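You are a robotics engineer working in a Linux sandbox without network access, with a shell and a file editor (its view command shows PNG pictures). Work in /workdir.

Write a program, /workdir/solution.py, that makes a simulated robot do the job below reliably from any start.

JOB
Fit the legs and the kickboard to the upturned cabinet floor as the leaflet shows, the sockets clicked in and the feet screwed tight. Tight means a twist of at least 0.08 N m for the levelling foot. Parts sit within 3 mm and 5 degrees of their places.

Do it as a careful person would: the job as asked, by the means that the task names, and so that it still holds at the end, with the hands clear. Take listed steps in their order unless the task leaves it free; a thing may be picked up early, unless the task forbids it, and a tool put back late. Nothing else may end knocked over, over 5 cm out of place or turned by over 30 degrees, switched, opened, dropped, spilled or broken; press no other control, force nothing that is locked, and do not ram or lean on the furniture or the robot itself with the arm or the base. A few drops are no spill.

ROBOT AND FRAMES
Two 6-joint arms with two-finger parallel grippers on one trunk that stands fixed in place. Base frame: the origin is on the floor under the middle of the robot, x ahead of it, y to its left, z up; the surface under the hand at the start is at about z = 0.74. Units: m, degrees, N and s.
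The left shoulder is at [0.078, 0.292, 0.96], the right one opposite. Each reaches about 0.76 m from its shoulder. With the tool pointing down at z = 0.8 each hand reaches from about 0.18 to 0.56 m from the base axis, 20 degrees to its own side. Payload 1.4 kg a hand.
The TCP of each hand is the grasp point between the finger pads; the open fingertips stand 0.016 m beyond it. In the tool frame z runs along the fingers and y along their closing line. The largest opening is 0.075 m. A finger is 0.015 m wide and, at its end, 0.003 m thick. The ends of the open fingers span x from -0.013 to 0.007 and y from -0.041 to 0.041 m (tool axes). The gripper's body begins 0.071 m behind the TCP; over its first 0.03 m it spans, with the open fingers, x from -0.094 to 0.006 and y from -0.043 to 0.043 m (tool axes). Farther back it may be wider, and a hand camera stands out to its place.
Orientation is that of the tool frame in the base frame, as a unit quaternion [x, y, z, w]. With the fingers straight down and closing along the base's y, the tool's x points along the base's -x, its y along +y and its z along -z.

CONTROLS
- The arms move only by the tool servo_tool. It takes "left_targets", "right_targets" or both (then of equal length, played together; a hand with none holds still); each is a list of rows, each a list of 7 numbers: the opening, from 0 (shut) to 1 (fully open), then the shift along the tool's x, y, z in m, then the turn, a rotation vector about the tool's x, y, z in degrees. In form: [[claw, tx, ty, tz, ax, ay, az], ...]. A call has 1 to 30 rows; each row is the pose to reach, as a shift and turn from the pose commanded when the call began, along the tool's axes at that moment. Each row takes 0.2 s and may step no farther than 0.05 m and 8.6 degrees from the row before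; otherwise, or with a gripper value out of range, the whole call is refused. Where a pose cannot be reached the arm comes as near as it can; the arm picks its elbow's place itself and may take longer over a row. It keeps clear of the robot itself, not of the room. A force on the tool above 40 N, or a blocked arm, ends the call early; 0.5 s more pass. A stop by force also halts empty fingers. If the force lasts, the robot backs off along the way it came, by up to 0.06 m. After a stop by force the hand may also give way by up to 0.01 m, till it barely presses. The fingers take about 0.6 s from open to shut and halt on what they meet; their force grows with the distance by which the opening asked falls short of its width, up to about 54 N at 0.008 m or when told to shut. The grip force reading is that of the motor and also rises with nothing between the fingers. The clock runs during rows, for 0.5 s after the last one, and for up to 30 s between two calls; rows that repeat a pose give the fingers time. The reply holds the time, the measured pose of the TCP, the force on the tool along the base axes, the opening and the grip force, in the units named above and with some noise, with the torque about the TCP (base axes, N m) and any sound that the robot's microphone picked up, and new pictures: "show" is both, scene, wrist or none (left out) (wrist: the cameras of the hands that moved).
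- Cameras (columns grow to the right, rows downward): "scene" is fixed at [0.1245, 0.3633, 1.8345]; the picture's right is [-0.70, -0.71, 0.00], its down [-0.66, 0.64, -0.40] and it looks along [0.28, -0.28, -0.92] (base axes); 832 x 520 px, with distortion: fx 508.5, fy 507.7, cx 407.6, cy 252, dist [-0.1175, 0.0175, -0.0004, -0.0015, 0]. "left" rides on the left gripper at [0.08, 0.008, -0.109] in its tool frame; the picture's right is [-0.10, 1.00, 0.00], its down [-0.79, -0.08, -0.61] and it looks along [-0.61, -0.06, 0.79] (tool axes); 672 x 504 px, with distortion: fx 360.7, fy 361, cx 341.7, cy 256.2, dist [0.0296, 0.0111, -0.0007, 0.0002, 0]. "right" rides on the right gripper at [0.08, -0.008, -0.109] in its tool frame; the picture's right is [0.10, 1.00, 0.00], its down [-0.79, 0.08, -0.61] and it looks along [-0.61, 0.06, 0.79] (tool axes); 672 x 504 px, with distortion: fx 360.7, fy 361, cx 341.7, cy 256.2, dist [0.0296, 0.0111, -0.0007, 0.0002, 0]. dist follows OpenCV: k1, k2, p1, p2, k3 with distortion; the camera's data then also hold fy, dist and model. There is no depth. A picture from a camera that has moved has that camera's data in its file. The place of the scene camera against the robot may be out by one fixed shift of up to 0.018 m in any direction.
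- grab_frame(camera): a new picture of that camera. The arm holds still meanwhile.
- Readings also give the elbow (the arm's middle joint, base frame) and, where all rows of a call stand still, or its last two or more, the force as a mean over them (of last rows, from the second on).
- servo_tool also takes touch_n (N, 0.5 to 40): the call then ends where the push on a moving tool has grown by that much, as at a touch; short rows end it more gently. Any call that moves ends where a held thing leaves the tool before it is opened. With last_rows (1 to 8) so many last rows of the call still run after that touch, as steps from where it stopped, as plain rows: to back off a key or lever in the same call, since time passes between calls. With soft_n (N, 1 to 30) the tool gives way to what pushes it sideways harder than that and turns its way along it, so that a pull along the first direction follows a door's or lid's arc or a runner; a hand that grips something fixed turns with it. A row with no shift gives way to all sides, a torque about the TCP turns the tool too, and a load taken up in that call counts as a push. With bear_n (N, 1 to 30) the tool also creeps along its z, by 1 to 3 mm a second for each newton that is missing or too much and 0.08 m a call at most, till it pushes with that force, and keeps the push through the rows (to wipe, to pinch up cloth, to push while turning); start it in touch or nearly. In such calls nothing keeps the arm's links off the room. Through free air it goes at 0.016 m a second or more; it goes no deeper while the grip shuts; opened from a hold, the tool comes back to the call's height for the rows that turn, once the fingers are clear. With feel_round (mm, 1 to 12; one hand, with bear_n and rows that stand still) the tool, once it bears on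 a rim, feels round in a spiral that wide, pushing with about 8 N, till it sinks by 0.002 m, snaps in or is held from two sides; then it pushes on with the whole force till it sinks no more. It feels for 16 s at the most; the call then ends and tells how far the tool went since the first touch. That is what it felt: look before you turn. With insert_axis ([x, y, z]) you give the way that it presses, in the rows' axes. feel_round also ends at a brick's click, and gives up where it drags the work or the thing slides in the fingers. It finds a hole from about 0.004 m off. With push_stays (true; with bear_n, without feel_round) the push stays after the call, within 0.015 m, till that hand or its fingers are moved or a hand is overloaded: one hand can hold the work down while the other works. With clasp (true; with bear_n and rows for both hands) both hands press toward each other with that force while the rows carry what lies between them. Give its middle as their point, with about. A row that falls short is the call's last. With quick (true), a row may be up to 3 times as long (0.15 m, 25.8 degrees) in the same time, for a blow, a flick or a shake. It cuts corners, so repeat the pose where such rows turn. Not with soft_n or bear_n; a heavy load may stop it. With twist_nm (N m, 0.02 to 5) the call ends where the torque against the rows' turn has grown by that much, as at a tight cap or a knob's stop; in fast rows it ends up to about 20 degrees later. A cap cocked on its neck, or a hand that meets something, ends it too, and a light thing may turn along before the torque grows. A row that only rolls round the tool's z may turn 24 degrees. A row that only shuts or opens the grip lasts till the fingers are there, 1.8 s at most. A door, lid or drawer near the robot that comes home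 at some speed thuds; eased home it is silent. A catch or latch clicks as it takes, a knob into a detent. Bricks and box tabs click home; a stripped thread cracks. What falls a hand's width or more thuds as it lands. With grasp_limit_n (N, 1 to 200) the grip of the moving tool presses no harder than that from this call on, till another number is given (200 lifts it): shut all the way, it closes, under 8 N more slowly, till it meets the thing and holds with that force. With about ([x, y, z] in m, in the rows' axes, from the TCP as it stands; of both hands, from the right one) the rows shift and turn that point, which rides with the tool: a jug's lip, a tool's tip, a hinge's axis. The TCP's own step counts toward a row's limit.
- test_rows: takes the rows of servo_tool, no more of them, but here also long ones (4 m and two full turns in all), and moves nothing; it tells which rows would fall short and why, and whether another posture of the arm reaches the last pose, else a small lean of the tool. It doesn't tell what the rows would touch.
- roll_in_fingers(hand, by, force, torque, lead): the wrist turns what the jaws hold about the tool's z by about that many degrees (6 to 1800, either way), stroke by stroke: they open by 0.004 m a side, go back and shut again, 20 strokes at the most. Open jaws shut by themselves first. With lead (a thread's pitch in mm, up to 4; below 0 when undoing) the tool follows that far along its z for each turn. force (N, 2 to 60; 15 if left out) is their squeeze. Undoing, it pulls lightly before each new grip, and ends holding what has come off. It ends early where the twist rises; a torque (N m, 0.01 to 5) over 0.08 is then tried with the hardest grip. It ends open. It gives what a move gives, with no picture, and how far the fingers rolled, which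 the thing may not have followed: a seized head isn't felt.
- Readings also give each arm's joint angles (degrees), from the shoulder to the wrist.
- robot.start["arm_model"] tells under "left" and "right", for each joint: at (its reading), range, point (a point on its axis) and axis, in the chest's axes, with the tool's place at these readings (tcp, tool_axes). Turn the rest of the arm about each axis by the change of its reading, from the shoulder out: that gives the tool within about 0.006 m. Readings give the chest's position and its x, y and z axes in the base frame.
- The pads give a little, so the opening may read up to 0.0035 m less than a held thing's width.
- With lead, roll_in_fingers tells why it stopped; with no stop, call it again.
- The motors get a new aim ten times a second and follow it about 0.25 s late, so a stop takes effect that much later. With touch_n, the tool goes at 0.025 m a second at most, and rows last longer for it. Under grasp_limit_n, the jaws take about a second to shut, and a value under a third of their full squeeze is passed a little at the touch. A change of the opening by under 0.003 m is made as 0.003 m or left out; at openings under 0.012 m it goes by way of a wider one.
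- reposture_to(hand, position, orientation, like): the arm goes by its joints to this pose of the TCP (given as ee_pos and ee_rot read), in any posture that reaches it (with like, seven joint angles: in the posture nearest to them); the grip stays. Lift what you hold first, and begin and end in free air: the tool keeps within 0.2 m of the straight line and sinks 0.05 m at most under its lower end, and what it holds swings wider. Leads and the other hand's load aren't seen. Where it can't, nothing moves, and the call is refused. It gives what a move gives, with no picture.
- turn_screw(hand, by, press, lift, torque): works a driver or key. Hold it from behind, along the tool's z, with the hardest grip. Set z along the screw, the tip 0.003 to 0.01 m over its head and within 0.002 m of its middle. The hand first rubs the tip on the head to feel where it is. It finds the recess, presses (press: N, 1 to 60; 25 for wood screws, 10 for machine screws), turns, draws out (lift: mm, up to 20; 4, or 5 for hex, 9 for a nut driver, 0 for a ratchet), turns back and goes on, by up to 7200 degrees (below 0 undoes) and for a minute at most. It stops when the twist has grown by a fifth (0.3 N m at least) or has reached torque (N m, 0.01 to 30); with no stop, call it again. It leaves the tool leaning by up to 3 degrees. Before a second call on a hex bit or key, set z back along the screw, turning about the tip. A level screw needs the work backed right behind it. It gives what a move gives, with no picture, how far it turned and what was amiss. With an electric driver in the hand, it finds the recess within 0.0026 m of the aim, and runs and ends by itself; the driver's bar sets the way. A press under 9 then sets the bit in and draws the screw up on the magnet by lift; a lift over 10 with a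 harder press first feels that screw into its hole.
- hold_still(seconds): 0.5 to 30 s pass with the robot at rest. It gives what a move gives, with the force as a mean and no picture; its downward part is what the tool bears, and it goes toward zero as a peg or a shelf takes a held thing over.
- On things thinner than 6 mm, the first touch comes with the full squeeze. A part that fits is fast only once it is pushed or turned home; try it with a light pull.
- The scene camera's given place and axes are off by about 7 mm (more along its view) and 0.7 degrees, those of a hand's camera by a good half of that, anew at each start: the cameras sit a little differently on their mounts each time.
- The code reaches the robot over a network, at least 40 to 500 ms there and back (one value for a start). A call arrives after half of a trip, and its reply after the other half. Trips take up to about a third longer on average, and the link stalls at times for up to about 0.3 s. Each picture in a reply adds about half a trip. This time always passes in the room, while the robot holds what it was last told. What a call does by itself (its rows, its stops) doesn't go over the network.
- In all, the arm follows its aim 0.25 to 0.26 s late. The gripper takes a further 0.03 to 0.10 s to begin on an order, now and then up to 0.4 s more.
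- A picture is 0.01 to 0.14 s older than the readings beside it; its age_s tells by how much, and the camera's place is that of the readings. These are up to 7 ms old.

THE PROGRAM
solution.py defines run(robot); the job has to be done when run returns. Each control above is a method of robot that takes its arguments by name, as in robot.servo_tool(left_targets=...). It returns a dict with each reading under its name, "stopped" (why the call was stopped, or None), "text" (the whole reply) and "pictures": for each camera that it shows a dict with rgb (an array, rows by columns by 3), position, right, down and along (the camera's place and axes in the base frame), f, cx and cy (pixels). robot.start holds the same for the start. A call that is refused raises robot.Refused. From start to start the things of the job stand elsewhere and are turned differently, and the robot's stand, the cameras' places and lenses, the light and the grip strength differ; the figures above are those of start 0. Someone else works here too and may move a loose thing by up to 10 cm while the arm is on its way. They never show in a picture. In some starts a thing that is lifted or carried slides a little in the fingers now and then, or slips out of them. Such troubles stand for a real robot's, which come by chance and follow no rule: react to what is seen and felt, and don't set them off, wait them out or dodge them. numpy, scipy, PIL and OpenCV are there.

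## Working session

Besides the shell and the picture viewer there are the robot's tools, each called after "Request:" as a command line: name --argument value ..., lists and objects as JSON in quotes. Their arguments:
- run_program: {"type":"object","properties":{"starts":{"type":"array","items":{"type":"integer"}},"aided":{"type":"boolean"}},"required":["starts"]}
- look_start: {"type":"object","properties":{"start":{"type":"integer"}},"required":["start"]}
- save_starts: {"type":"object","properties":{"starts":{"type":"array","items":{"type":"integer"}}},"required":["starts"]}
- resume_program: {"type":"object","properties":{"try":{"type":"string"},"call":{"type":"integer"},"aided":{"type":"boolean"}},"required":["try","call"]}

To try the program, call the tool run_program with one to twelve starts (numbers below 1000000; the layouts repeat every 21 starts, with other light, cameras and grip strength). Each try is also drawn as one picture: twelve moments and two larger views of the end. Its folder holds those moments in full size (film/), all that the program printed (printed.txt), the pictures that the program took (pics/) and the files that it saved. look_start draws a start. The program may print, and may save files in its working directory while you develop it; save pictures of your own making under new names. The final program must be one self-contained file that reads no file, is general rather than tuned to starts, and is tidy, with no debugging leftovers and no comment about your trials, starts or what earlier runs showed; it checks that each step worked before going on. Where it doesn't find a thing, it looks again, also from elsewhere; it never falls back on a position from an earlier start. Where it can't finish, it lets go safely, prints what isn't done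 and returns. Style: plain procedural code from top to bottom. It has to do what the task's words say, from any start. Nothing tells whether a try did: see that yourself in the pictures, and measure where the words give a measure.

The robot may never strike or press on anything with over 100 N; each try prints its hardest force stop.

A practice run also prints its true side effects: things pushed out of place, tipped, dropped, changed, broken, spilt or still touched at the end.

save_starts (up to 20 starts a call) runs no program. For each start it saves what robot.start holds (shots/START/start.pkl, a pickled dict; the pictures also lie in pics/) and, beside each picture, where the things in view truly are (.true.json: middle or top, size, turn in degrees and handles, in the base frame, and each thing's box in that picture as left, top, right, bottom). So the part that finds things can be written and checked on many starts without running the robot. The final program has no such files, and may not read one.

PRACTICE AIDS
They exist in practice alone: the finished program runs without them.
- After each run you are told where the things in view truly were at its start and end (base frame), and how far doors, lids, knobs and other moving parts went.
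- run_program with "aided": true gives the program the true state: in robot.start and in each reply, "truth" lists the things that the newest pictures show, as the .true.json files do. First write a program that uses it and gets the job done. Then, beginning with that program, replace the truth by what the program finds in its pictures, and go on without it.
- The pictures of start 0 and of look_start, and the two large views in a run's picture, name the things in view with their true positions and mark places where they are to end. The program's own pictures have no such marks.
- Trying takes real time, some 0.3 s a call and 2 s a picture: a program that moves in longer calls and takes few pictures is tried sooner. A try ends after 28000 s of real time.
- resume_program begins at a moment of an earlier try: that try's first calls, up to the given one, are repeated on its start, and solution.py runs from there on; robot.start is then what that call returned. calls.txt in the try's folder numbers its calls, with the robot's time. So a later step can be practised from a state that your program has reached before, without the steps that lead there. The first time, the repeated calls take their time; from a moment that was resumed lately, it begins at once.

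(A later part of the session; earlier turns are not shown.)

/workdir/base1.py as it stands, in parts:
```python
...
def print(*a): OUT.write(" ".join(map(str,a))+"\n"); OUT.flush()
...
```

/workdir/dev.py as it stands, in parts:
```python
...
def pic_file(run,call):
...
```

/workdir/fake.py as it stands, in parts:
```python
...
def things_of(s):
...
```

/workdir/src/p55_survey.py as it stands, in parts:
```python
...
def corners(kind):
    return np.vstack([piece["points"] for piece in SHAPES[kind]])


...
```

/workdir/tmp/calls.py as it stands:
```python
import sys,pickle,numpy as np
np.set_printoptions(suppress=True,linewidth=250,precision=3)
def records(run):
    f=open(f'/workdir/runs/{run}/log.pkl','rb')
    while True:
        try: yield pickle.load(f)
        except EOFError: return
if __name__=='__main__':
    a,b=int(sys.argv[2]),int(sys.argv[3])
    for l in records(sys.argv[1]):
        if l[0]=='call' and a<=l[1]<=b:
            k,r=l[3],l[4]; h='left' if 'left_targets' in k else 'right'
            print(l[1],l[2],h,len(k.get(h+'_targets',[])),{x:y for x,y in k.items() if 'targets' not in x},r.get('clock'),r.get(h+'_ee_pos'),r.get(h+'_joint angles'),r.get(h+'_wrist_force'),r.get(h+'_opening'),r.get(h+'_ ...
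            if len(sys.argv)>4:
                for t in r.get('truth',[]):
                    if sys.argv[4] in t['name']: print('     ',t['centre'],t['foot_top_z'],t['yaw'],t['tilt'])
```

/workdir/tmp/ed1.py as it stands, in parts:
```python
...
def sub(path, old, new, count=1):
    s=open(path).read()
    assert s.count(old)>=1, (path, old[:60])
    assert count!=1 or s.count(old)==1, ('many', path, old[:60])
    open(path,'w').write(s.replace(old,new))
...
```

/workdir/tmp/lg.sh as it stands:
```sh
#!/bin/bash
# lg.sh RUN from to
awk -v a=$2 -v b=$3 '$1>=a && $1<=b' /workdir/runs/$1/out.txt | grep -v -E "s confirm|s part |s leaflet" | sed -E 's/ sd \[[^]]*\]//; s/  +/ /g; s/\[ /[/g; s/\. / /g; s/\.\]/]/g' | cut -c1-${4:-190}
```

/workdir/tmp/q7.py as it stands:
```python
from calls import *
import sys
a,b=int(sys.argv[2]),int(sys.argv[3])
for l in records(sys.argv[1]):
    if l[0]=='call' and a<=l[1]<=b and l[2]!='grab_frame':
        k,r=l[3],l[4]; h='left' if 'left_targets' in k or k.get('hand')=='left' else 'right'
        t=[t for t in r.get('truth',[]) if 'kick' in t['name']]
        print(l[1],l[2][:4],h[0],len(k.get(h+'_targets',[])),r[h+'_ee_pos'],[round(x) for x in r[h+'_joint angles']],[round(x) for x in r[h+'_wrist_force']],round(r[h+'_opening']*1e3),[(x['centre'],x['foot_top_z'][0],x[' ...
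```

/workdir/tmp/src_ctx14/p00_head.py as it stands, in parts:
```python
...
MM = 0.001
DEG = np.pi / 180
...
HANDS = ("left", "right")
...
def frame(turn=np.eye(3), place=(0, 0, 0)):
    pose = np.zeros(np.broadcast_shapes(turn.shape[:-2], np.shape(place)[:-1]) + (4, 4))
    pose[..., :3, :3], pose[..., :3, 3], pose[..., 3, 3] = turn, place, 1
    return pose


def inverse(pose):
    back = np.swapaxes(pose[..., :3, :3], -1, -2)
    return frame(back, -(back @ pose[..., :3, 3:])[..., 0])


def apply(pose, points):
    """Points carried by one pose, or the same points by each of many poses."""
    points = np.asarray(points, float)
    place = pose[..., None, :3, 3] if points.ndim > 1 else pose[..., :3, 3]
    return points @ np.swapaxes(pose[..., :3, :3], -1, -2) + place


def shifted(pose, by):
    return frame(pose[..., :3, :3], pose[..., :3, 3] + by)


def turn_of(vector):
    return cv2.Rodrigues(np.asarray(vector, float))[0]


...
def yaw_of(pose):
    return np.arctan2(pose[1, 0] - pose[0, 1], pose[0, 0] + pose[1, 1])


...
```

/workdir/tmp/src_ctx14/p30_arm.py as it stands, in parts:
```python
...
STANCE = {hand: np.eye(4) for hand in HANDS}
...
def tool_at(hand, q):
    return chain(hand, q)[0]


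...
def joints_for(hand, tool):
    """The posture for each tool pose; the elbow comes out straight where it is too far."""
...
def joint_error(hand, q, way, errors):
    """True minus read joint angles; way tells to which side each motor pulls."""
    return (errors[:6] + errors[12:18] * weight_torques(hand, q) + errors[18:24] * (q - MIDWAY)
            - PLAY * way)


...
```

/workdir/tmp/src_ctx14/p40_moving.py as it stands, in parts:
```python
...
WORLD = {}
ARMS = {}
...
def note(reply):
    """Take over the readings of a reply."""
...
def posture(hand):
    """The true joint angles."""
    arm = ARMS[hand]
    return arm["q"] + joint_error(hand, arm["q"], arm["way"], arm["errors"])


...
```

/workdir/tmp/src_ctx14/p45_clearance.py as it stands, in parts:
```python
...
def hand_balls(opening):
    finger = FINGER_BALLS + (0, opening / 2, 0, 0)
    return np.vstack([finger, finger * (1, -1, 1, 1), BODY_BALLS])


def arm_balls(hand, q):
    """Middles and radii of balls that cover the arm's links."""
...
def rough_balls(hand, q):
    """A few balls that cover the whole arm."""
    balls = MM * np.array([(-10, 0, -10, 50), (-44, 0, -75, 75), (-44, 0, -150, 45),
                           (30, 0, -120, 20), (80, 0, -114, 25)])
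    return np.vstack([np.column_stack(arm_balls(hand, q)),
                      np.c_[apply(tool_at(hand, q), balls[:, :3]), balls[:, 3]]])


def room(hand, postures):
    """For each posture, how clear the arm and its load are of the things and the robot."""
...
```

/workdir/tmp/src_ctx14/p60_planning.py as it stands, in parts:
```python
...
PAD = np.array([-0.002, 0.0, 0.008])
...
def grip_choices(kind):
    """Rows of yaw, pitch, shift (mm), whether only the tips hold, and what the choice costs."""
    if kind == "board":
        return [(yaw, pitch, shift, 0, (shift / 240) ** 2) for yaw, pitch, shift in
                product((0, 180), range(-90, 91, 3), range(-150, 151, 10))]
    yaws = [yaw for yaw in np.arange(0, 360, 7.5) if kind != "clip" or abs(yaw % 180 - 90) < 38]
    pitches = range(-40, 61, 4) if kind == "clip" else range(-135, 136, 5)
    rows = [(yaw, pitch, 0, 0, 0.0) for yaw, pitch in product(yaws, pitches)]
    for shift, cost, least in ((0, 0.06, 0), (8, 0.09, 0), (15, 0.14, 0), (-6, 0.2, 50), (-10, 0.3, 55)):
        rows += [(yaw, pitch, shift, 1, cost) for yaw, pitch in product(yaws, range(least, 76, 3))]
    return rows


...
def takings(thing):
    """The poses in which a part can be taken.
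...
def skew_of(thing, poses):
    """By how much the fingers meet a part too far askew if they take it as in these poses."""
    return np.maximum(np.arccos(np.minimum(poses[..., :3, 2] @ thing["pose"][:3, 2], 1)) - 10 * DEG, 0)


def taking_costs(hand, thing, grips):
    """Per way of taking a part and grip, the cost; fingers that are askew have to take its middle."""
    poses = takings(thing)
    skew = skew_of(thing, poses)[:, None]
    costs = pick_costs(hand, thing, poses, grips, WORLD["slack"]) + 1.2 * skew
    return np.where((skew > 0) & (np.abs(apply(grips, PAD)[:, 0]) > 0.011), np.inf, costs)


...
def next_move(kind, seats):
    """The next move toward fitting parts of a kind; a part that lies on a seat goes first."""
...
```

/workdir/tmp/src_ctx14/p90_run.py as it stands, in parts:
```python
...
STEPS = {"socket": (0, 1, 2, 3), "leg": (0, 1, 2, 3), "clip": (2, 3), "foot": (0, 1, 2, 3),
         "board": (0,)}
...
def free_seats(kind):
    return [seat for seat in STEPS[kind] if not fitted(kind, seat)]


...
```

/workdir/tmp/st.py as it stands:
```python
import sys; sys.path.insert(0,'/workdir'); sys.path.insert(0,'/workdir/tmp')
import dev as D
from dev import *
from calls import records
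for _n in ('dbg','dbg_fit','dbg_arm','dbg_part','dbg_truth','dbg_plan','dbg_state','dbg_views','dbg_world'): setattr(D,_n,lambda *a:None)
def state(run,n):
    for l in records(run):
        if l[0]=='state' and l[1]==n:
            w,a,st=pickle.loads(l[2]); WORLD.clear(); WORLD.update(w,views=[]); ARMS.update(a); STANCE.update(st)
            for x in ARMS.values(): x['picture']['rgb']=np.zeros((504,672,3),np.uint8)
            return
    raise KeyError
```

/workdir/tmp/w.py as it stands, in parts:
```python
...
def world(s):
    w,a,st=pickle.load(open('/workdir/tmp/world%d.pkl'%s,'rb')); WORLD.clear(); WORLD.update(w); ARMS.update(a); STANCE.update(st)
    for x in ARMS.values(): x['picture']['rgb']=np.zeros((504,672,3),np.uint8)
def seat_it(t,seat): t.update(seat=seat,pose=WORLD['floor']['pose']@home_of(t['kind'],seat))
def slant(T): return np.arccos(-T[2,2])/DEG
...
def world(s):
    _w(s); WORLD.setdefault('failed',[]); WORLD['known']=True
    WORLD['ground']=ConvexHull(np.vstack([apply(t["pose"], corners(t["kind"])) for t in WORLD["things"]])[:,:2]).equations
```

```bash
cd /workdir/tmp && export OMP_NUM_THREADS=1 OPENBLAS_NUM_THREADS=1 && grep -n "PLAN board" ../runs/045_start76/out.txt; python3 q7.py 045_start76 1002 1022 | cut -c1-220; bash lg.sh 045_start76 1011 1045 230 | grep -v "resync" | head -30; python3 - <<'EOF'
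from st import *
ims=[cv2.imread(pic_file('runs/045_start76',(1010,'left')))[::-1,::-1]]
cv2.imwrite('a.png',np.hstack(ims))
EOF
```

```text
1148:988 2418s PLAN board [620.  79. 803.] tilt 0 right seat None slant 72 pad [130.  -0. 104.] [ 10.  78.  29.  44.  20. -59.] to [390. 500. 740.] tilt 0
1245:1093 2690s PLAN board [385. 513. 799.] tilt 1 left seat 0 slant 9 pad [-10.   0. 102.] [-38.  51.  63.  75.  87.  22.]
1002 serv r 6 [0.6077, -0.0527, 0.8434] [11, 67, 0, 51, 29, 23, -61] [-4, 1, 0] 16 [([0.603, 0.08, 0.804], 0.745, -90.0, 6)]  []
1003 serv r 7 [0.607, -0.0532, 0.8727] [11, 65, 0, 48, 34, 23, -61] [0, 0, -7] 16 [([0.603, 0.074, 0.816], 0.739, -91.0, 8)]  []
1004 repo r 0 [0.607, -0.0534, 0.8715] [11, 65, 0, 48, 34, 23, -61] [-9, 1, -4] 16 [([0.603, 0.073, 0.816], 0.739, -91.0, 8)]  []
1005 serv r 30 [0.4554, 0.2338, 1.0358] [51, 47, 0, 49, 18, 74, -20] [-7, -9, -7] 16 [([0.488, 0.327, 0.931], 0.799, -111.0, 30)]  []
1006 serv r 25 [0.3129, 0.3878, 0.9456] [72, 66, 0, 42, -4, 103, 3] [-1, -4, 0] 16 [([0.359, 0.489, 0.853], 0.74, -119.0, 20)]  []
1007 repo l 0 [0.2736, 0.449, 1.2779] [-36, -25, 0, 74, 62, 89, 1] [0, 0, -2] 75 [([0.359, 0.489, 0.852], 0.74, -119.0, 20)]  []
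1008 serv l 16 [0.3412, 0.5459, 1.037] [-33, 18, 0, 71, 80, 96, -60] [-2, 0, 0] 75 [([0.36, 0.489, 0.852], 0.74, -120.0, 20)]  []
1009 serv l 4 [0.3416, 0.5489, 1.0237] [-33, 21, 0, 71, 81, 96, -64] [-2, -1, 1] 75 [([0.36, 0.489, 0.852], 0.74, -120.0, 20)]  []
1011 serv r 10 [0.313, 0.3846, 0.957] [72, 67, 0, 36, 4, 103, 3] [0, -5, -1] 16 [([0.357, 0.482, 0.859], 0.74, -120.0, 23)] d): the arm was blocked; the com []
1012 serv r 16 [0.3162, 0.4026, 0.9066] [73, 73, 0, 44, -20, 104, 3] [1, -2, 2] 16 [([0.37, 0.512, 0.832], 0.74, -120.0, 12)]  []
1013 serv r 4 [0.316, 0.4026, 0.9061] [73, 73, 0, 44, -20, 104, 3] [0, -2, 2] 45 [([0.371, 0.513, 0.797], 0.74, -119.0, 0)]  []
1014 serv r 9 [0.3185, 0.404, 0.9505] [73, 70, 0, 40, -14, 104, 3] [1, 2, -4] 45 [([0.371, 0.513, 0.797], 0.74, -119.0, 0)]  []
1015 repo l 0 [0.3414, 0.5493, 1.0237] [-33, 21, 0, 71, 81, 96, -64] [-1, -2, -1] 75 [([0.371, 0.513, 0.797], 0.74, -119.0, 0)]  []
1016 serv l 15 [0.2808, 0.4595, 1.2641] [-36, -23, 0, 74, 63, 89, -4] [2, -2, 4] 75 [([0.371, 0.513, 0.797], 0.74, -119.0, 0)]  []
1017 serv l 3 [0.275, 0.4496, 1.2759] [-35, -25, 0, 74, 62, 90, 1] [2, -1, 4] 75 [([0.371, 0.513, 0.797], 0.74, -119.0, 0)]  []
1018 repo r 0 [0.3187, 0.4037, 0.9518] [73, 70, 0, 40, -14, 104, 3] [-1, -2, 0] 45 [([0.371, 0.513, 0.797], 0.74, -119.0, 0)]  []
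1019 serv r 22 [0.5264, -0.0611, 0.9888] [32, 39, 0, 54, 57, 114, 43] [9, 5, 3] 75 [([0.371, 0.513, 0.797], 0.74, -119.0, 0)]  []
1020 serv r 8 [0.4629, -0.2059, 1.0052] [19, 30, 0, 61, 80, 118, 57] [7, 5, 4] 75 [([0.371, 0.513, 0.797], 0.74, -119.0, 0)]  []
1021 repo r 0 [0.4629, -0.2047, 1.0048] [19, 30, 0, 61, 80, 118, 57] [1, 1, 0] 75 [([0.371, 0.513, 0.797], 0.74, -119.0, 0)]  []
1022 serv r 10 [0.3264, -0.1338, 0.9886] [35, 4, 0, 98, 74, 110, 96] [5, 3, 2] 75 [([0.371, 0.513, 0.797], 0.74, -119.0, 0)]  []
1011 2475s ! servo_tool {'stopped': 'stopped in row 10 (right hand): the arm was blocked; the commanded pose is now the measured one', 'stopped in row 10 (right hand)': 'the arm was blocked; the commanded pose is now the measured 
```

View /workdir/tmp/a.png

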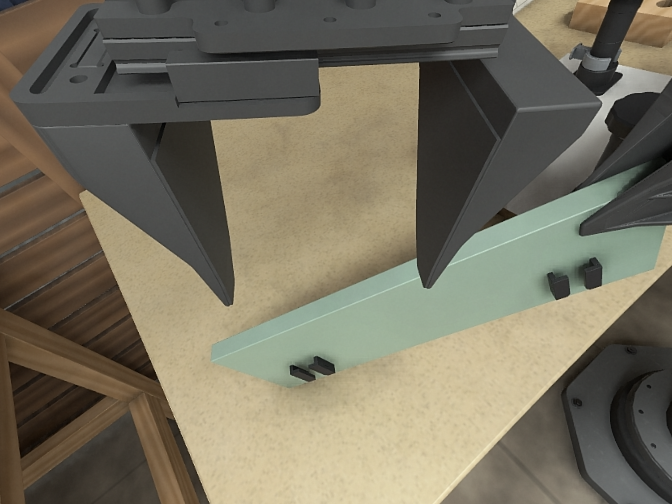

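```bash
cd /workdir/tmp && export OMP_NUM_THREADS=1 OPENBLAS_NUM_THREADS=1 && cat > b7.py <<'EOF'
import sys,re,glob,numpy as np
from calls import records
for d in sorted(sum([glob.glob('/workdir/runs/'+p) for p in sys.argv[1:]],[])):
    run=d.split('/')[-1]; t=open(d+'/out.txt').read()
    plans=re.findall(r'^(\d+) \d+s PLAN board \[(.*?)\] tilt (\d+) (\w+) seat (\w+) slant (\d+) pad \[(.*?)\] \[(.*?)\](.*)',t,re.M)
    sts=[int(x) for x in re.findall(r'^(\d+) \d+s STATE',t,re.M)]
    tl=[(l[1],[x['tilt'] for x in l[4]['truth'] if 'kick' in x['name']]) for l in records(run) if l[0]=='call' and 'truth' in l[4]]
    for p in plans:
        a=int(p[0]); b=min([s for s in sts if s>a]+[10**6])
        ts=[x[0] for n,x in tl if a<n<=b and x]
        print(run,a,p[1].split()[:2],p[3][0],p[4],'s'+p[5],'pad',p[6].split()[0],'J3',p[7].split()[2],p[8][:24],'tilts',max(ts,default=None),[k for i,k in enumerate(ts) if i==0 or k!=ts[i-1]][:12])
EOF
python3 b7.py '034_*' '039_*' '040_*' '045_*' | sed "s/'//g" | cut -c1-200
```

```text
034_start0 609 [513., 27.] l 0 s15 pad 0. J3 19.  tilts 5 [0, 5, 1, 2, 1, 2, 1, 2, 1, 2, 1, 0]
034_start11 649 [505., 14.] l 0 s15 pad 0. J3 29.  tilts 5 [0, 5, 4, 2, 1, 0, 1, 0]
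034_start15 679 [563., -17.] r 0 s30 pad 10. J3 14.  tilts 5 [0, 5, 2, 1, 0, 1, 0, 1, 0]
034_start17 683 [604., -21.] r 0 s48 pad 30. J3 14.  tilts 5 [0, 5, 4, 2, 0, 1, 0, 1, 0]
034_start18 678 [553., 121.] l 0 s15 pad 0. J3 17.  tilts 5 [0, 5, 4, 3, 2, 1, 2, 1, 0]
034_start19 533 [614., 43.] l None s57 pad -40. J3 14.  to [550. 340. 740.] til tilts 6 [0, 6, 5, 2, 1, 0]
034_start19 650 [550., 340.] l 0 s33 pad 0. J3 72.  tilts 18 [0, 2, 18, 1, 2, 1]
034_start20 221 [601., 27.] l None s48 pad -30. J3 14.  to [590. 300. 740.] til tilts 8 [0, 6, 5, 3, 8, 7, 3, 2, 1, 2, 1, 0]
034_start20 800 [670., 341.] l None s48 pad -30. J3 54.  to [550. 300. 740.] til tilts 3 [0, 1, 3, 1, 0]
034_start20 823 [549., 299.] l 0 s9 pad -10. J3 75.  tilts 21 [0, 2, 16, 21, 1, 2, 3, 1, 3, 1, 0, 1]
034_start7 738 [659., 71.] l 0 s45 pad -10. J3 14.  tilts 4 [0, 4, 1, 0]
034_start7 776 [660., 73.] l 0 s45 pad -10. J3 14.  tilts 4 [0, 4, 0]
034_start7 811 [659., 75.] l 0 s45 pad 0. J3 14.  tilts 4 [0, 4, 1, 0]
034_start7 848 [660., 76.] l 0 s45 pad 0. J3 14.  tilts 2 [0, 2, 0]
034_start7 887 [659., 78.] l 0 s45 pad -10. J3 14.  tilts 5 [0, 5, 1, 0]
034_start7 925 [658., 84.] l 0 s45 pad -10. J3 14.  tilts 4 [0, 4, 1, 0]
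034_start7 962 [658., 85.] l 0 s45 pad -20. J3 14.  tilts 10 [0, 4, 7, 10, 5, 4, 1, 2, 1, 0, 1, 0]
039_start7 738 [659., 71.] l 0 s45 pad -10. J3 14.  tilts 15 [0, 10, 15, 14, 5, 2, 1, 0, 2, 1, 0]
040_start42 627 [514., 30.] l 0 s15 pad 0. J3 25.  tilts 5 [0, 5, 0, 1, 0, 1, 0, 1]
040_start43 608 [566., 134.] l None s15 pad -20. J3 14.  to [510. 420. 740.] til tilts 5 [0, 5, 2, 1, 2, 1, 0]
040_start43 720 [508., 420.] l 0 s12 pad 0. J3 71.  tilts 11 [0, 1, 11, 1, 2, 0, 1]
040_start44 635 [603., 158.] l 0 s33 pad 0. J3 14.  tilts 10 [0, 1, 0, 2, 10, 9, 10]
040_start44 683 [611., 151.] l 0 s18 pad -10. J3 14.  tilts 14 [10, 6, 0, 2, 10, 12, 14, 11, 1, 2, 1, 2]
040_start45 761 [606., 79.] l 0 s48 pad -30. J3 14.  tilts 6 [0, 6, 4, 1, 2, 3, 1, 0]
040_start49 670 [660., 70.] l 0 s45 pad -10. J3 14.  tilts 73 [0, 8, 10, 11, 19, 17, 13, 19, 73]
040_start51 587 [561., 199.] l None s15 pad -10. J3 42.  to [390. 500. 740.] til tilts 3 [0, 3, 0]
040_start51 631 [561., 198.] l None s15 pad -10. J3 39.  to [390. 500. 740.] til tilts 3 [0, 3, 2, 3, 1, 2, 1, 0]
040_start51 748 [390., 498.] l 0 s12 pad 0. J3 100.  tilts 8 [0, 1, 8, 1, 2, 1, 0]
040_start54 660 [550., 28.] l 0 s24 pad -10. J3 14.  tilts 6 [0, 6, 5, 1, 0, 1, 0, 1, 0]
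040_start60 645 [551., 124.] l 0 s15 pad 0. J3 27.  tilts 6 [0, 6, 5, 0, 1]
040_start62 229 [600., 27.] l None s48 pad -30. J3 14.  to [590. 300. 740.] til tilts 8 [0, 6, 5, 6, 8, 5, 1, 2, 1, 0]
040_start62 783 [672., 345.] l None s48 pad -30. J3 50.  to [550. 300. 740.] til tilts 2 [0, 2, 1, 0]
040_start62 810 [549., 301.] l 0 s3 pad -20. J3 70.  tilts 18 [0, 1, 2, 16, 18, 2, 1, 3, 1, 0, 1, 0]
045_start67 777 [609., 90.] l None s48 pad -30. J3 14.  to [390. 500. 740.] til tilts 6 [0, 6, 5, 3, 2, 0, 1, 0]
045_start67 808 [389., 501.] l 0 s12 pad 0. J3 96.  tilts 8 [0, 1, 0, 8, 3, 1, 0, 1, 0, 1, 0]
045_start68 841 [553., 64.] l 0 s18 pad -10. J3 14.  tilts 6 [0, 6, 5, 1, 2, 0, 2, 1, 0]
045_start69 804 [610., 144.] l 0 s45 pad 0. J3 14.  tilts 7 [0, 6, 7, 6, 2, 1, 0]
045_start70 799 [660., 70.] l 0 s45 pad -10. J3 14.  tilts 17 [0, 2, 7, 9, 10, 12, 10, 11, 17, 4, 1, 2]
045_start71 830 [505., 79.] l 0 s15 pad 0. J3 54.  tilts 1 [0, 1, 0]
045_start73 747 [559., 122.] l 0 s15 pad 0. J3 14.  tilts 6 [0, 6, 5, 0, 1, 0, 1, 0, 1, 2, 1, 0]
045_start76 988 [620., 79.] r None s72 pad 130. J3 29.  to [390. 500. 740.] til tilts 30 [0, 6, 8, 30, 20, 23, 12, 0]
045_start76 1093 [385., 513.] l 0 s9 pad -10. J3 63.  tilts 29 [0, 1, 29, 3, 2, 1, 2, 1, 2, 1, 0]
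045_start77 823 [574., 40.] l 0 s30 pad -10. J3 14.  tilts 7 [0, 6, 7, 1, 0, 1, 0, 1, 0, 1]
045_start78 856 [563., -17.] r 0 s30 pad 10. J3 14.  tilts 6 [0, 6, 5, 1, 2, 1, 2, 1, 0]
045_start79 780 [563., 28.] l 0 s30 pad -10. J3 14.  tilts 6 [0, 6, 5, 0, 2, 1, 0]
045_start79 863 [472., 342.] l 0 s12 pad -10. J3 90.  tilts 14 [0, 14, 1, 2, 1, 0, 1, 2, 1, 2, 1, 0]
045_start80 802 [603., -24.] r 0 s48 pad 30. J3 14.  tilts 7 [0, 7, 6, 2, 1, 2, 1, 0, 1, 2, 1, 0]
```

```bash
cd /workdir/tmp && export OMP_NUM_THREADS=1 OPENBLAS_NUM_THREADS=1 && cat > e.py <<'EOF'
from ed1 import *
P='/workdir/src/p60_planning.py'
sub(P,"product((0, 180), range(-90, 91, 3), range(-150, 151, 10))]","product((0, 180), range(-90, 91, 3), range(-50, 51, 10))]")
EOF
python3 e.py; cat > pb.py <<'EOF'
from w import *
import fake
def shift_world(s,d):
    th=fake.things_of(s); f=[t for t in th if t['kind']=='floor'][0]['pose']
    G=shifted(f,np.r_[d,0])@inverse(WORLD['floor']['pose'])
    for t in WORLD['things']: t['pose']=G@t['pose']
    WORLD['ground']=ConvexHull(np.vstack([apply(t["pose"], corners(t["kind"])) for t in WORLD["things"]])[:,:2]).equations
if __name__=='__main__':
  for s in map(int,sys.argv[1:]):
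    out=''; t0=time.time()
    for d in ((0.016,0.0),(0.011,0.014),(0.011,-0.014),(-0.012,0)):
        world(s); WORLD['slack']=0.; shift_world(s,d)
        for kind in list(STEPS)[:-1]:
            for t,x in zip(things_of(kind),STEPS[kind]): seat_it(t,x)
        out+=' |'
        for k in range(4):
            if not free_seats('board'): break
            try: p=next_move('board',[0])
            except RuntimeError: out+=' !!'; break
            t=p['thing']; T=t['pose']@p['grip']; tk=takings(t); c=taking_costs(p['hand'],t,p['grip'][None])[:,0]; sk=skew_of(t,tk[c.argmin()])
            out+=' %s%s/%.0f,%.0f%s%s'%(p['hand'][0].upper(),p['seat'] if p['seat'] is not None else '_',slant(T),apply(p['grip'],PAD)[0]/MM,'' if not WORLD['slack'] else '(S%.1f)'%WORLD['slack'],'' if sk==0 else 'askew%.0f'%(sk/DEG+10))
            if p['seat'] is None: t['pose']=p['pose']; out+='>%.0f,%.0f,%.0f'%(*(p['pose'][:2,3]/MM),yaw_of(p['pose'])/DEG)
            else: seat_it(t,p['seat'])
    print(s,'%.0fs'%(time.time()-t0),out,flush=True)
EOF
timeout 570 python3 pb.py 13 7 0 1 2 3 4 5 6 8 9 10 11 12 14 15 16 17 18 19 20
```

```text
13 4s  | R_/75,50>390,420,-135 L0/12,0 | R_/75,50>390,420,-135 L0/12,0 | R_/69,50>390,-300,120 R_/12,-10>350,-260,-60 L0/39,-10 | L0/45,-10
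7 1s  | L_/42,-10(S0.5)askew26>550,380,-60 L0/48,-30 | L0/45,-10(S0.5)askew24 | L0/45,-10(S0.5)askew26 | L0/45,-10(S0.5)askew18
0 1s  | L0/15,-10 | L0/15,0 | L0/18,-10 | L0/15,0
1 1s  | L0/18,0 | L0/15,0 | L0/15,-10 | L0/12,0
2 2s  | L0/24,0(S0.5)askew17 | L0/18,-10(S0.5)askew17 | L0/21,-10(S0.5)askew17 | L0/39,0
3 4s  | R_/75,50>350,420,-120 L0/12,-10 | R_/75,50>270,-100,-90 L0/39,0 | R_/72,50>350,420,-120 L0/12,-10 | L0/45,0
4 7s  | R_/75,50>390,380,-135 L0/12,0 | R_/75,50>350,420,-120 L0/12,0 | R_/75,50>390,380,-135 L0/12,0 | L_/45,-10>350,-260,-45 R0/12,0
5 1s  | L0/27,-10 | L0/21,-10 | L0/27,-10 | L0/15,0
6 3s  | L0/30,0(S0.5)askew17 | L0/24,-10(S0.5)askew17 | R_/75,50>390,420,-135 L0/9,-30 | L0/39,0
8 1s  | L0/12,0 | L0/15,0 | L0/12,0 | L0/15,0
9 1s  | L0/15,0 | L0/15,0 | L0/15,0 | L0/15,0
10 1s  | L0/18,0 | L0/15,0 | L0/15,-10 | L0/12,0
11 1s  | L0/18,0 | L0/15,0 | L0/18,-10 | L0/12,0
12 1s  | L0/36,-10 | L0/30,-10 | L0/36,-10 | L0/21,-10
14 1s  | L0/36,-10 | L0/30,-10 | L0/36,-10 | L0/24,-10
15 1s  | R0/39,0 | R0/39,0 | R0/33,10 | R0/24,10
16 1s  | L0/36,-10 | L0/33,0 | L0/36,-10 | L0/24,-10
17 1s  | R_/72,50>390,-380,120 R0/45,0 | R_/72,50>390,-380,120 R0/45,0 | R_/72,50>390,-380,120 R0/42,0 | R0/48,30
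18 1s  | L0/18,0 | L0/15,0 | L0/15,-10 | L0/12,0
19 0s  | R0/75,50 | R0/72,50 | R0/72,50 | L0/48,-30
20 4s  | R_/75,50>430,340,-150 L0/12,0 | R_/72,50>430,340,-150 L0/12,0 | R_/72,50>430,340,-150 L0/12,0 | L_/48,-30>310,-300,-60 R0/12,0
```

```bash
cd /workdir/tmp && export OMP_NUM_THREADS=1 OPENBLAS_NUM_THREADS=1 && cat > e.py <<'EOF'
from ed1 import *
P='/workdir/src/p60_planning.py'
sub(P,"product((0, 180), range(-90, 91, 3), range(-50, 51, 10))]","product((0, 180), range(-60, 61, 3), range(-50, 51, 10))]")
EOF
python3 e.py; timeout 570 python3 pb.py 13 7 2 3 4 6 17 19 20
```

```text
13 1s  | L0/39,-10(S0.5)askew18 | L0/36,0(S0.5)askew18 | L0/39,0(S0.5)askew18 | L0/45,-10
7 1s  | L_/42,-10(S0.5)askew26>550,380,-60 L0/48,-30 | L0/45,-10(S0.5)askew24 | L0/45,-10(S0.5)askew26 | L0/45,-10(S0.5)askew18
2 1s  | L0/24,0(S0.5)askew17 | L0/18,-10(S0.5)askew17 | L0/21,-10(S0.5)askew17 | L0/39,0
3 1s  | L0/45,0(S0.5)askew18 | L0/39,0(S0.5)askew18 | L0/42,0(S0.5)askew18 | L0/45,0
4 3s  | L0/6,-10(S0.5)askew17 | L0/1,-10(S0.5)askew17 | L0/6,-10(S0.5)askew17 | L_/45,-10>350,-260,-45 R0/12,0
6 1s  | L0/30,0(S0.5)askew17 | L0/24,-10(S0.5)askew17 | L0/27,-10(S0.5)askew17 | L0/39,0
17 1s  | R0/45,0(S0.5)askew18 | R_/60,50>350,-340,120 R0/45,0 | R_/60,50>350,-340,120 R0/42,0 | R0/48,30
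19 1s  | L0/42,-10(S0.5)askew18 | L0/39,0(S0.5)askew18 | L0/42,-10(S0.5)askew18 | L0/48,-30
20 2s  | L0/3,10(S0.5)askew26 | L0/6,10(S0.5)askew22 | L0/9,10(S0.5)askew24 | L_/48,-30>310,-300,-60 R0/12,0
```

```bash
cd /workdir/tmp && export OMP_NUM_THREADS=1 OPENBLAS_NUM_THREADS=1 && python3 q7.py 045_start79 790 797 | cut -c1-200; cat > v2.py <<'EOF'
from st import *
run='045_start79'; state(run,780); L={l[1]:l for l in records(run) if l[0]=='call'}
for n in (793,794,795,796):
    r=L[n][4]; print(n,{h:(r[h+'_joint angles'],r[h+'_ee_pos'],r[h+'_elbow']) for h in HANDS})
D.note(L[794][4])
b=things_of('board')[0]
r=L[794][4]
T0=inverse(STANCE['right'])@tool_at('right',ARMS['right']['q'])
rows=np.array(L[795][3]['right_targets'])
print(len(rows))
ARMS['left']['held']=None
for k,row in enumerate(rows):
    T=STANCE['right']@T0@frame(turn_of(row[4:]*DEG),row[1:4]); q=joints_for('right',T); q=q+joint_error('right',q,0,ARMS['right']['errors'])
    own,sizes=arm_balls('right',q); rb=rough_balls('left',posture('left'))
    ap=cdist(own,rb[:,:3])-sizes[:,None]-rb[:,3]
    hb=hand_balls(.075); m=apply(tool_at('right',q),hb[:,:3]); ah=cdist(m,rb[:,:3])-hb[:,3:]-rb[:,3]
    print(k+1,(q/DEG).round(),(T[:3,3]/MM).round(),'room %.0f'%(room('right',q)[0]/MM),'arm %.0f'%(ap.min()/MM),np.unravel_index(ap.argmin(),ap.shape),'hand %.0f'%(ah.min()/MM),(hb[ah.min(1).argmin()]/MM).round(),ah.min(0).argmin())
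EOF
python3 v2.py | sed 's/np.int64//g'
```

```text
790 serv l 6 [0.5526, 0.0404, 0.8574] [24, 59, 0, 46, 57, 66, -64] [-7, 3, 0] 16 [([0.554, 0.03, 0.804], 0.745, -90.0, 6)]  []
791 serv l 9 [0.5498, 0.0426, 0.8954] [24, 59, 0, 36, 67, 66, -64] [-13, 6, -6] 16 [([0.55, 0.032, 0.841], 0.781, -90.0, 5)]  []
792 repo l 0 [0.5501, 0.043, 0.8962] [24, 59, 0, 36, 67, 66, -64] [4, -1, -4] 16 [([0.55, 0.032, 0.841], 0.781, -90.0, 5)]  []
793 serv l 6 [0.4956, 0.0373, 0.9116] [27, 49, 0, 51, 67, 64, -64] [12, -6, -2] 16 [([0.49, 0.027, 0.856], 0.798, -93.0, 0)]  []
794 repo r 0 [0.2748, -0.4542, 1.2888] [-35, -25, 0, 74, 60, 91, 0] [-2, 0, -2] 75 [([0.49, 0.027, 0.857], 0.798, -93.0, 0)]  []
795 serv r 30 [0.3325, 0.0359, 1.0129] [57, 19, 0, 78, 57, 117, 43] [0, -2, 1] 75 [([0.49, 0.027, 0.857], 0.799, -93.0, 0)]  ['right hand out of reach, approached as f']
796 repo r 0 [0.3329, 0.0356, 1.0134] [57, 19, 0, 78, 57, 117, 43] [0, -1, 0] 75 [([0.49, 0.027, 0.857], 0.799, -93.0, 0)]  []
797 serv l 9 [0.4932, 0.0383, 0.9463] [27, 50, 0, 40, 76, 64, -64] [-11, 6, -9] 16 [([0.488, 0.027, 0.893], 0.834, -93.0, 0)]  []
793 {'left': ([26.7, 49.0, 0.0, 50.9, 66.8, 63.6, -63.5], [0.4956, 0.0373, 0.9116], [0.256, 0.2009, 1.1329]), 'right': ([-35.4, -25.4, 0.0, 73.9, 59.9, 90.8, 0.2], [0.2746, -0.4548, 1.2887], [-0.0159, -0.2458, 1.198])}
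794 {'left': ([26.8, 48.9, 0.0, 51.0, 66.7, 63.6, -63.4], [0.4952, 0.0371, 0.9119], [0.255, 0.2009, 1.1341]), 'right': ([-35.2, -25.4, 0.0, 73.8, 59.9, 90.9, 0.3], [0.2748, -0.4542, 1.2888], [-0.0159, -0.2458, 1.198])}
795 {'left': ([26.8, 48.7, 0.0, 51.1, 66.7, 63.6, -63.4], [0.495, 0.0369, 0.913], [0.2551, 0.2019, 1.1339]), 'right': ([57.4, 18.8, 0.0, 78.3, 57.0, 116.9, 42.9], [0.3325, 0.0359, 1.0129], [0.1171, -0.2121, 1.2101])}
796 {'left': ([26.8, 48.7, 0.0, 51.1, 66.7, 63.6, -63.4], [0.495, 0.0368, 0.913], [0.2551, 0.2019, 1.1339]), 'right': ([57.3, 18.7, 0.0, 78.3, 57.0, 116.9, 42.9], [0.3329, 0.0356, 1.0134], [0.1171, -0.2121, 1.2101])}
30
1 [-32. -24.  74.  60.  94.   2.] [ 280. -450. 1285.] room 117 arm 414 ((1), (1)) hand 477 [  88.    6. -137.   18.] 8
2 [-29. -23.  74.  59.  94.   3.] [ 297. -444. 1282.] room 124 arm 419 ((1), (1)) hand 467 [  88.    6. -137.   18.] 8
3 [-25. -21.  74.  59.  96.   5.] [ 318. -432. 1271.] room 134 arm 425 ((1), (1)) hand 451 [  88.    6. -137.   18.] 8
4 [-19. -18.  75.  59.  97.   8.] [ 343. -414. 1257.] room 145 arm 431 ((1), (1)) hand 424 [ -3.  48. -42.  10.] 8
5 [-14. -15.  75.  58.  99.  11.] [ 367. -391. 1241.] room 153 arm 434 ((1), (1)) hand 393 [ -3.  48. -42.  10.] 8
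6 [ -8. -12.  76.  58. 100.  13.] [ 388. -365. 1225.] room 154 arm 426 ((6), (5)) hand 358 [ 5. 40. 14.  2.] 8
7 [ -3. -10.  76.  58. 102.  16.] [ 405. -336. 1209.] room 156 arm 399 ((6), (5)) hand 321 [ 5. 40. 14.  2.] 8
8 [  3.  -7.  76.  58. 103.  18.] [ 419. -305. 1192.] room 159 arm 370 ((6), (5)) hand 284 [ 5. 40. 14.  2.] 8
9 [  8.  -4.  77.  58. 105.  21.] [ 429. -274. 1176.] room 161 arm 340 ((6), (5)) hand 246 [ 5. 40. 14.  2.] 8
10 [ 13.  -2.  77.  57. 106.  23.] [ 435. -241. 1159.] room 164 arm 309 ((6), (5)) hand 209 [ 5. 40. 14.  2.] 8
11 [ 18.   1.  77.  57. 107.  25.] [ 437. -207. 1143.] room 161 arm 279 ((6), (5)) hand 171 [ 5. 40. 14.  2.] 8
12 [ 23.   3.  78.  57. 109.  28.] [ 436. -174. 1126.] room 124 arm 248 ((6), (5)) hand 134 [ 5. 40. 14.  2.] 8
13 [ 28.   5.  78.  57. 110.  30.] [ 431. -141. 1109.] room 90 arm 219 ((6), (5)) hand 100 [ 5. 40. 14.  2.] 8
14 [ 33.   8.  78.  57. 111.  32.] [ 423. -109. 1092.] room 59 arm 192 ((6), (5)) hand 69 [ 5. 40. 14.  2.] 8
15 [ 37.  10.  78.  57. 112.  34.] [ 414.  -83. 1078.] room 38 arm 172 ((6), (5)) hand 48 [-2. 40. 14.  2.] 8
16 [ 40.  11.  78.  57. 113.  35.] [ 406.  -64. 1068.] room 26 arm 156 ((6), (4)) hand 36 [-8. 40. 14.  2.] 8
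17 [ 42.  12.  79.  57. 114.  36.] [ 399.  -50. 1059.] room 19 arm 144 ((6), (4)) hand 29 [-8. 40. 14.  2.] 8
18 [ 44.  13.  79.  56. 114.  37.] [ 392.  -38. 1053.] room 17 arm 135 ((6), (4)) hand 27 [-8. 40. 14.  2.] 8
19 [ 46.  14.  79.  56. 115.  38.] [ 386.  -28. 1047.] room 17 arm 127 ((6), (4)) hand 27 [-8. 40. 14.  2.] 8
20 [ 48.  15.  79.  56. 115.  39.] [ 379.  -17. 1040.] room 20 arm 118 ((6), (3)) hand 30 [-8. 40. 14.  2.] 8
21 [ 50.  16.  79.  56. 116.  40.] [ 371.   -5. 1033.] room 25 arm 108 ((6), (3)) hand 35 [-74.  48. -58.  11.] 4
22 [ 52.  17.  79.  56. 117.  41.] [ 361.    7. 1024.] room 22 arm 97 ((6), (2)) hand 32 [-74.  48. -58.  11.] 4
23 [ 54.  18.  79.  56. 117.  42.] [ 350.   20. 1016.] room 24 arm 84 ((6), (2)) hand 34 [-74.  48. -58.  11.] 3
24 [ 57.  20.  79.  56. 118.  43.] [ 339.   31. 1007.] room 18 arm 73 ((6), (2)) hand 28 [-74.  48. -58.  11.] 3
25 [ 59.  21.  79.  56. 118.  44.] [ 328.   41. 1000.] room 17 arm 64 ((6), (2)) hand 27 [-80.  32. -82.  14.] 3
26 [ 60.  21.  80.  55. 119.  45.] [321.  48. 990.] room 19 arm 57 ((6), (2)) hand 29 [-80.  32. -82.  14.] 3
27 [ 60.  21.  84.  51. 119.  45.] [321.  49. 972.] room 29 arm 53 ((6), (2)) hand 39 [-80.  32. -82.  14.] 3
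28 [ 60.  22.  88.  47. 119.  45.] [321.  49. 954.] room 41 arm 52 ((6), (2)) hand 51 [-80.  32. -82.  14.] 3
29 [ 60.  22.  90.  45. 119.  45.] [321.  48. 944.] room 44 arm 54 ((6), (2)) hand 58 [ -44.    0. -160.   38.] 2
30 [ 60.  22.  90.  45. 119.  45.] [321.  48. 944.] room 44 arm 54 ((6), (2)) hand 58 [ -44.    0. -160.   38.] 2
```

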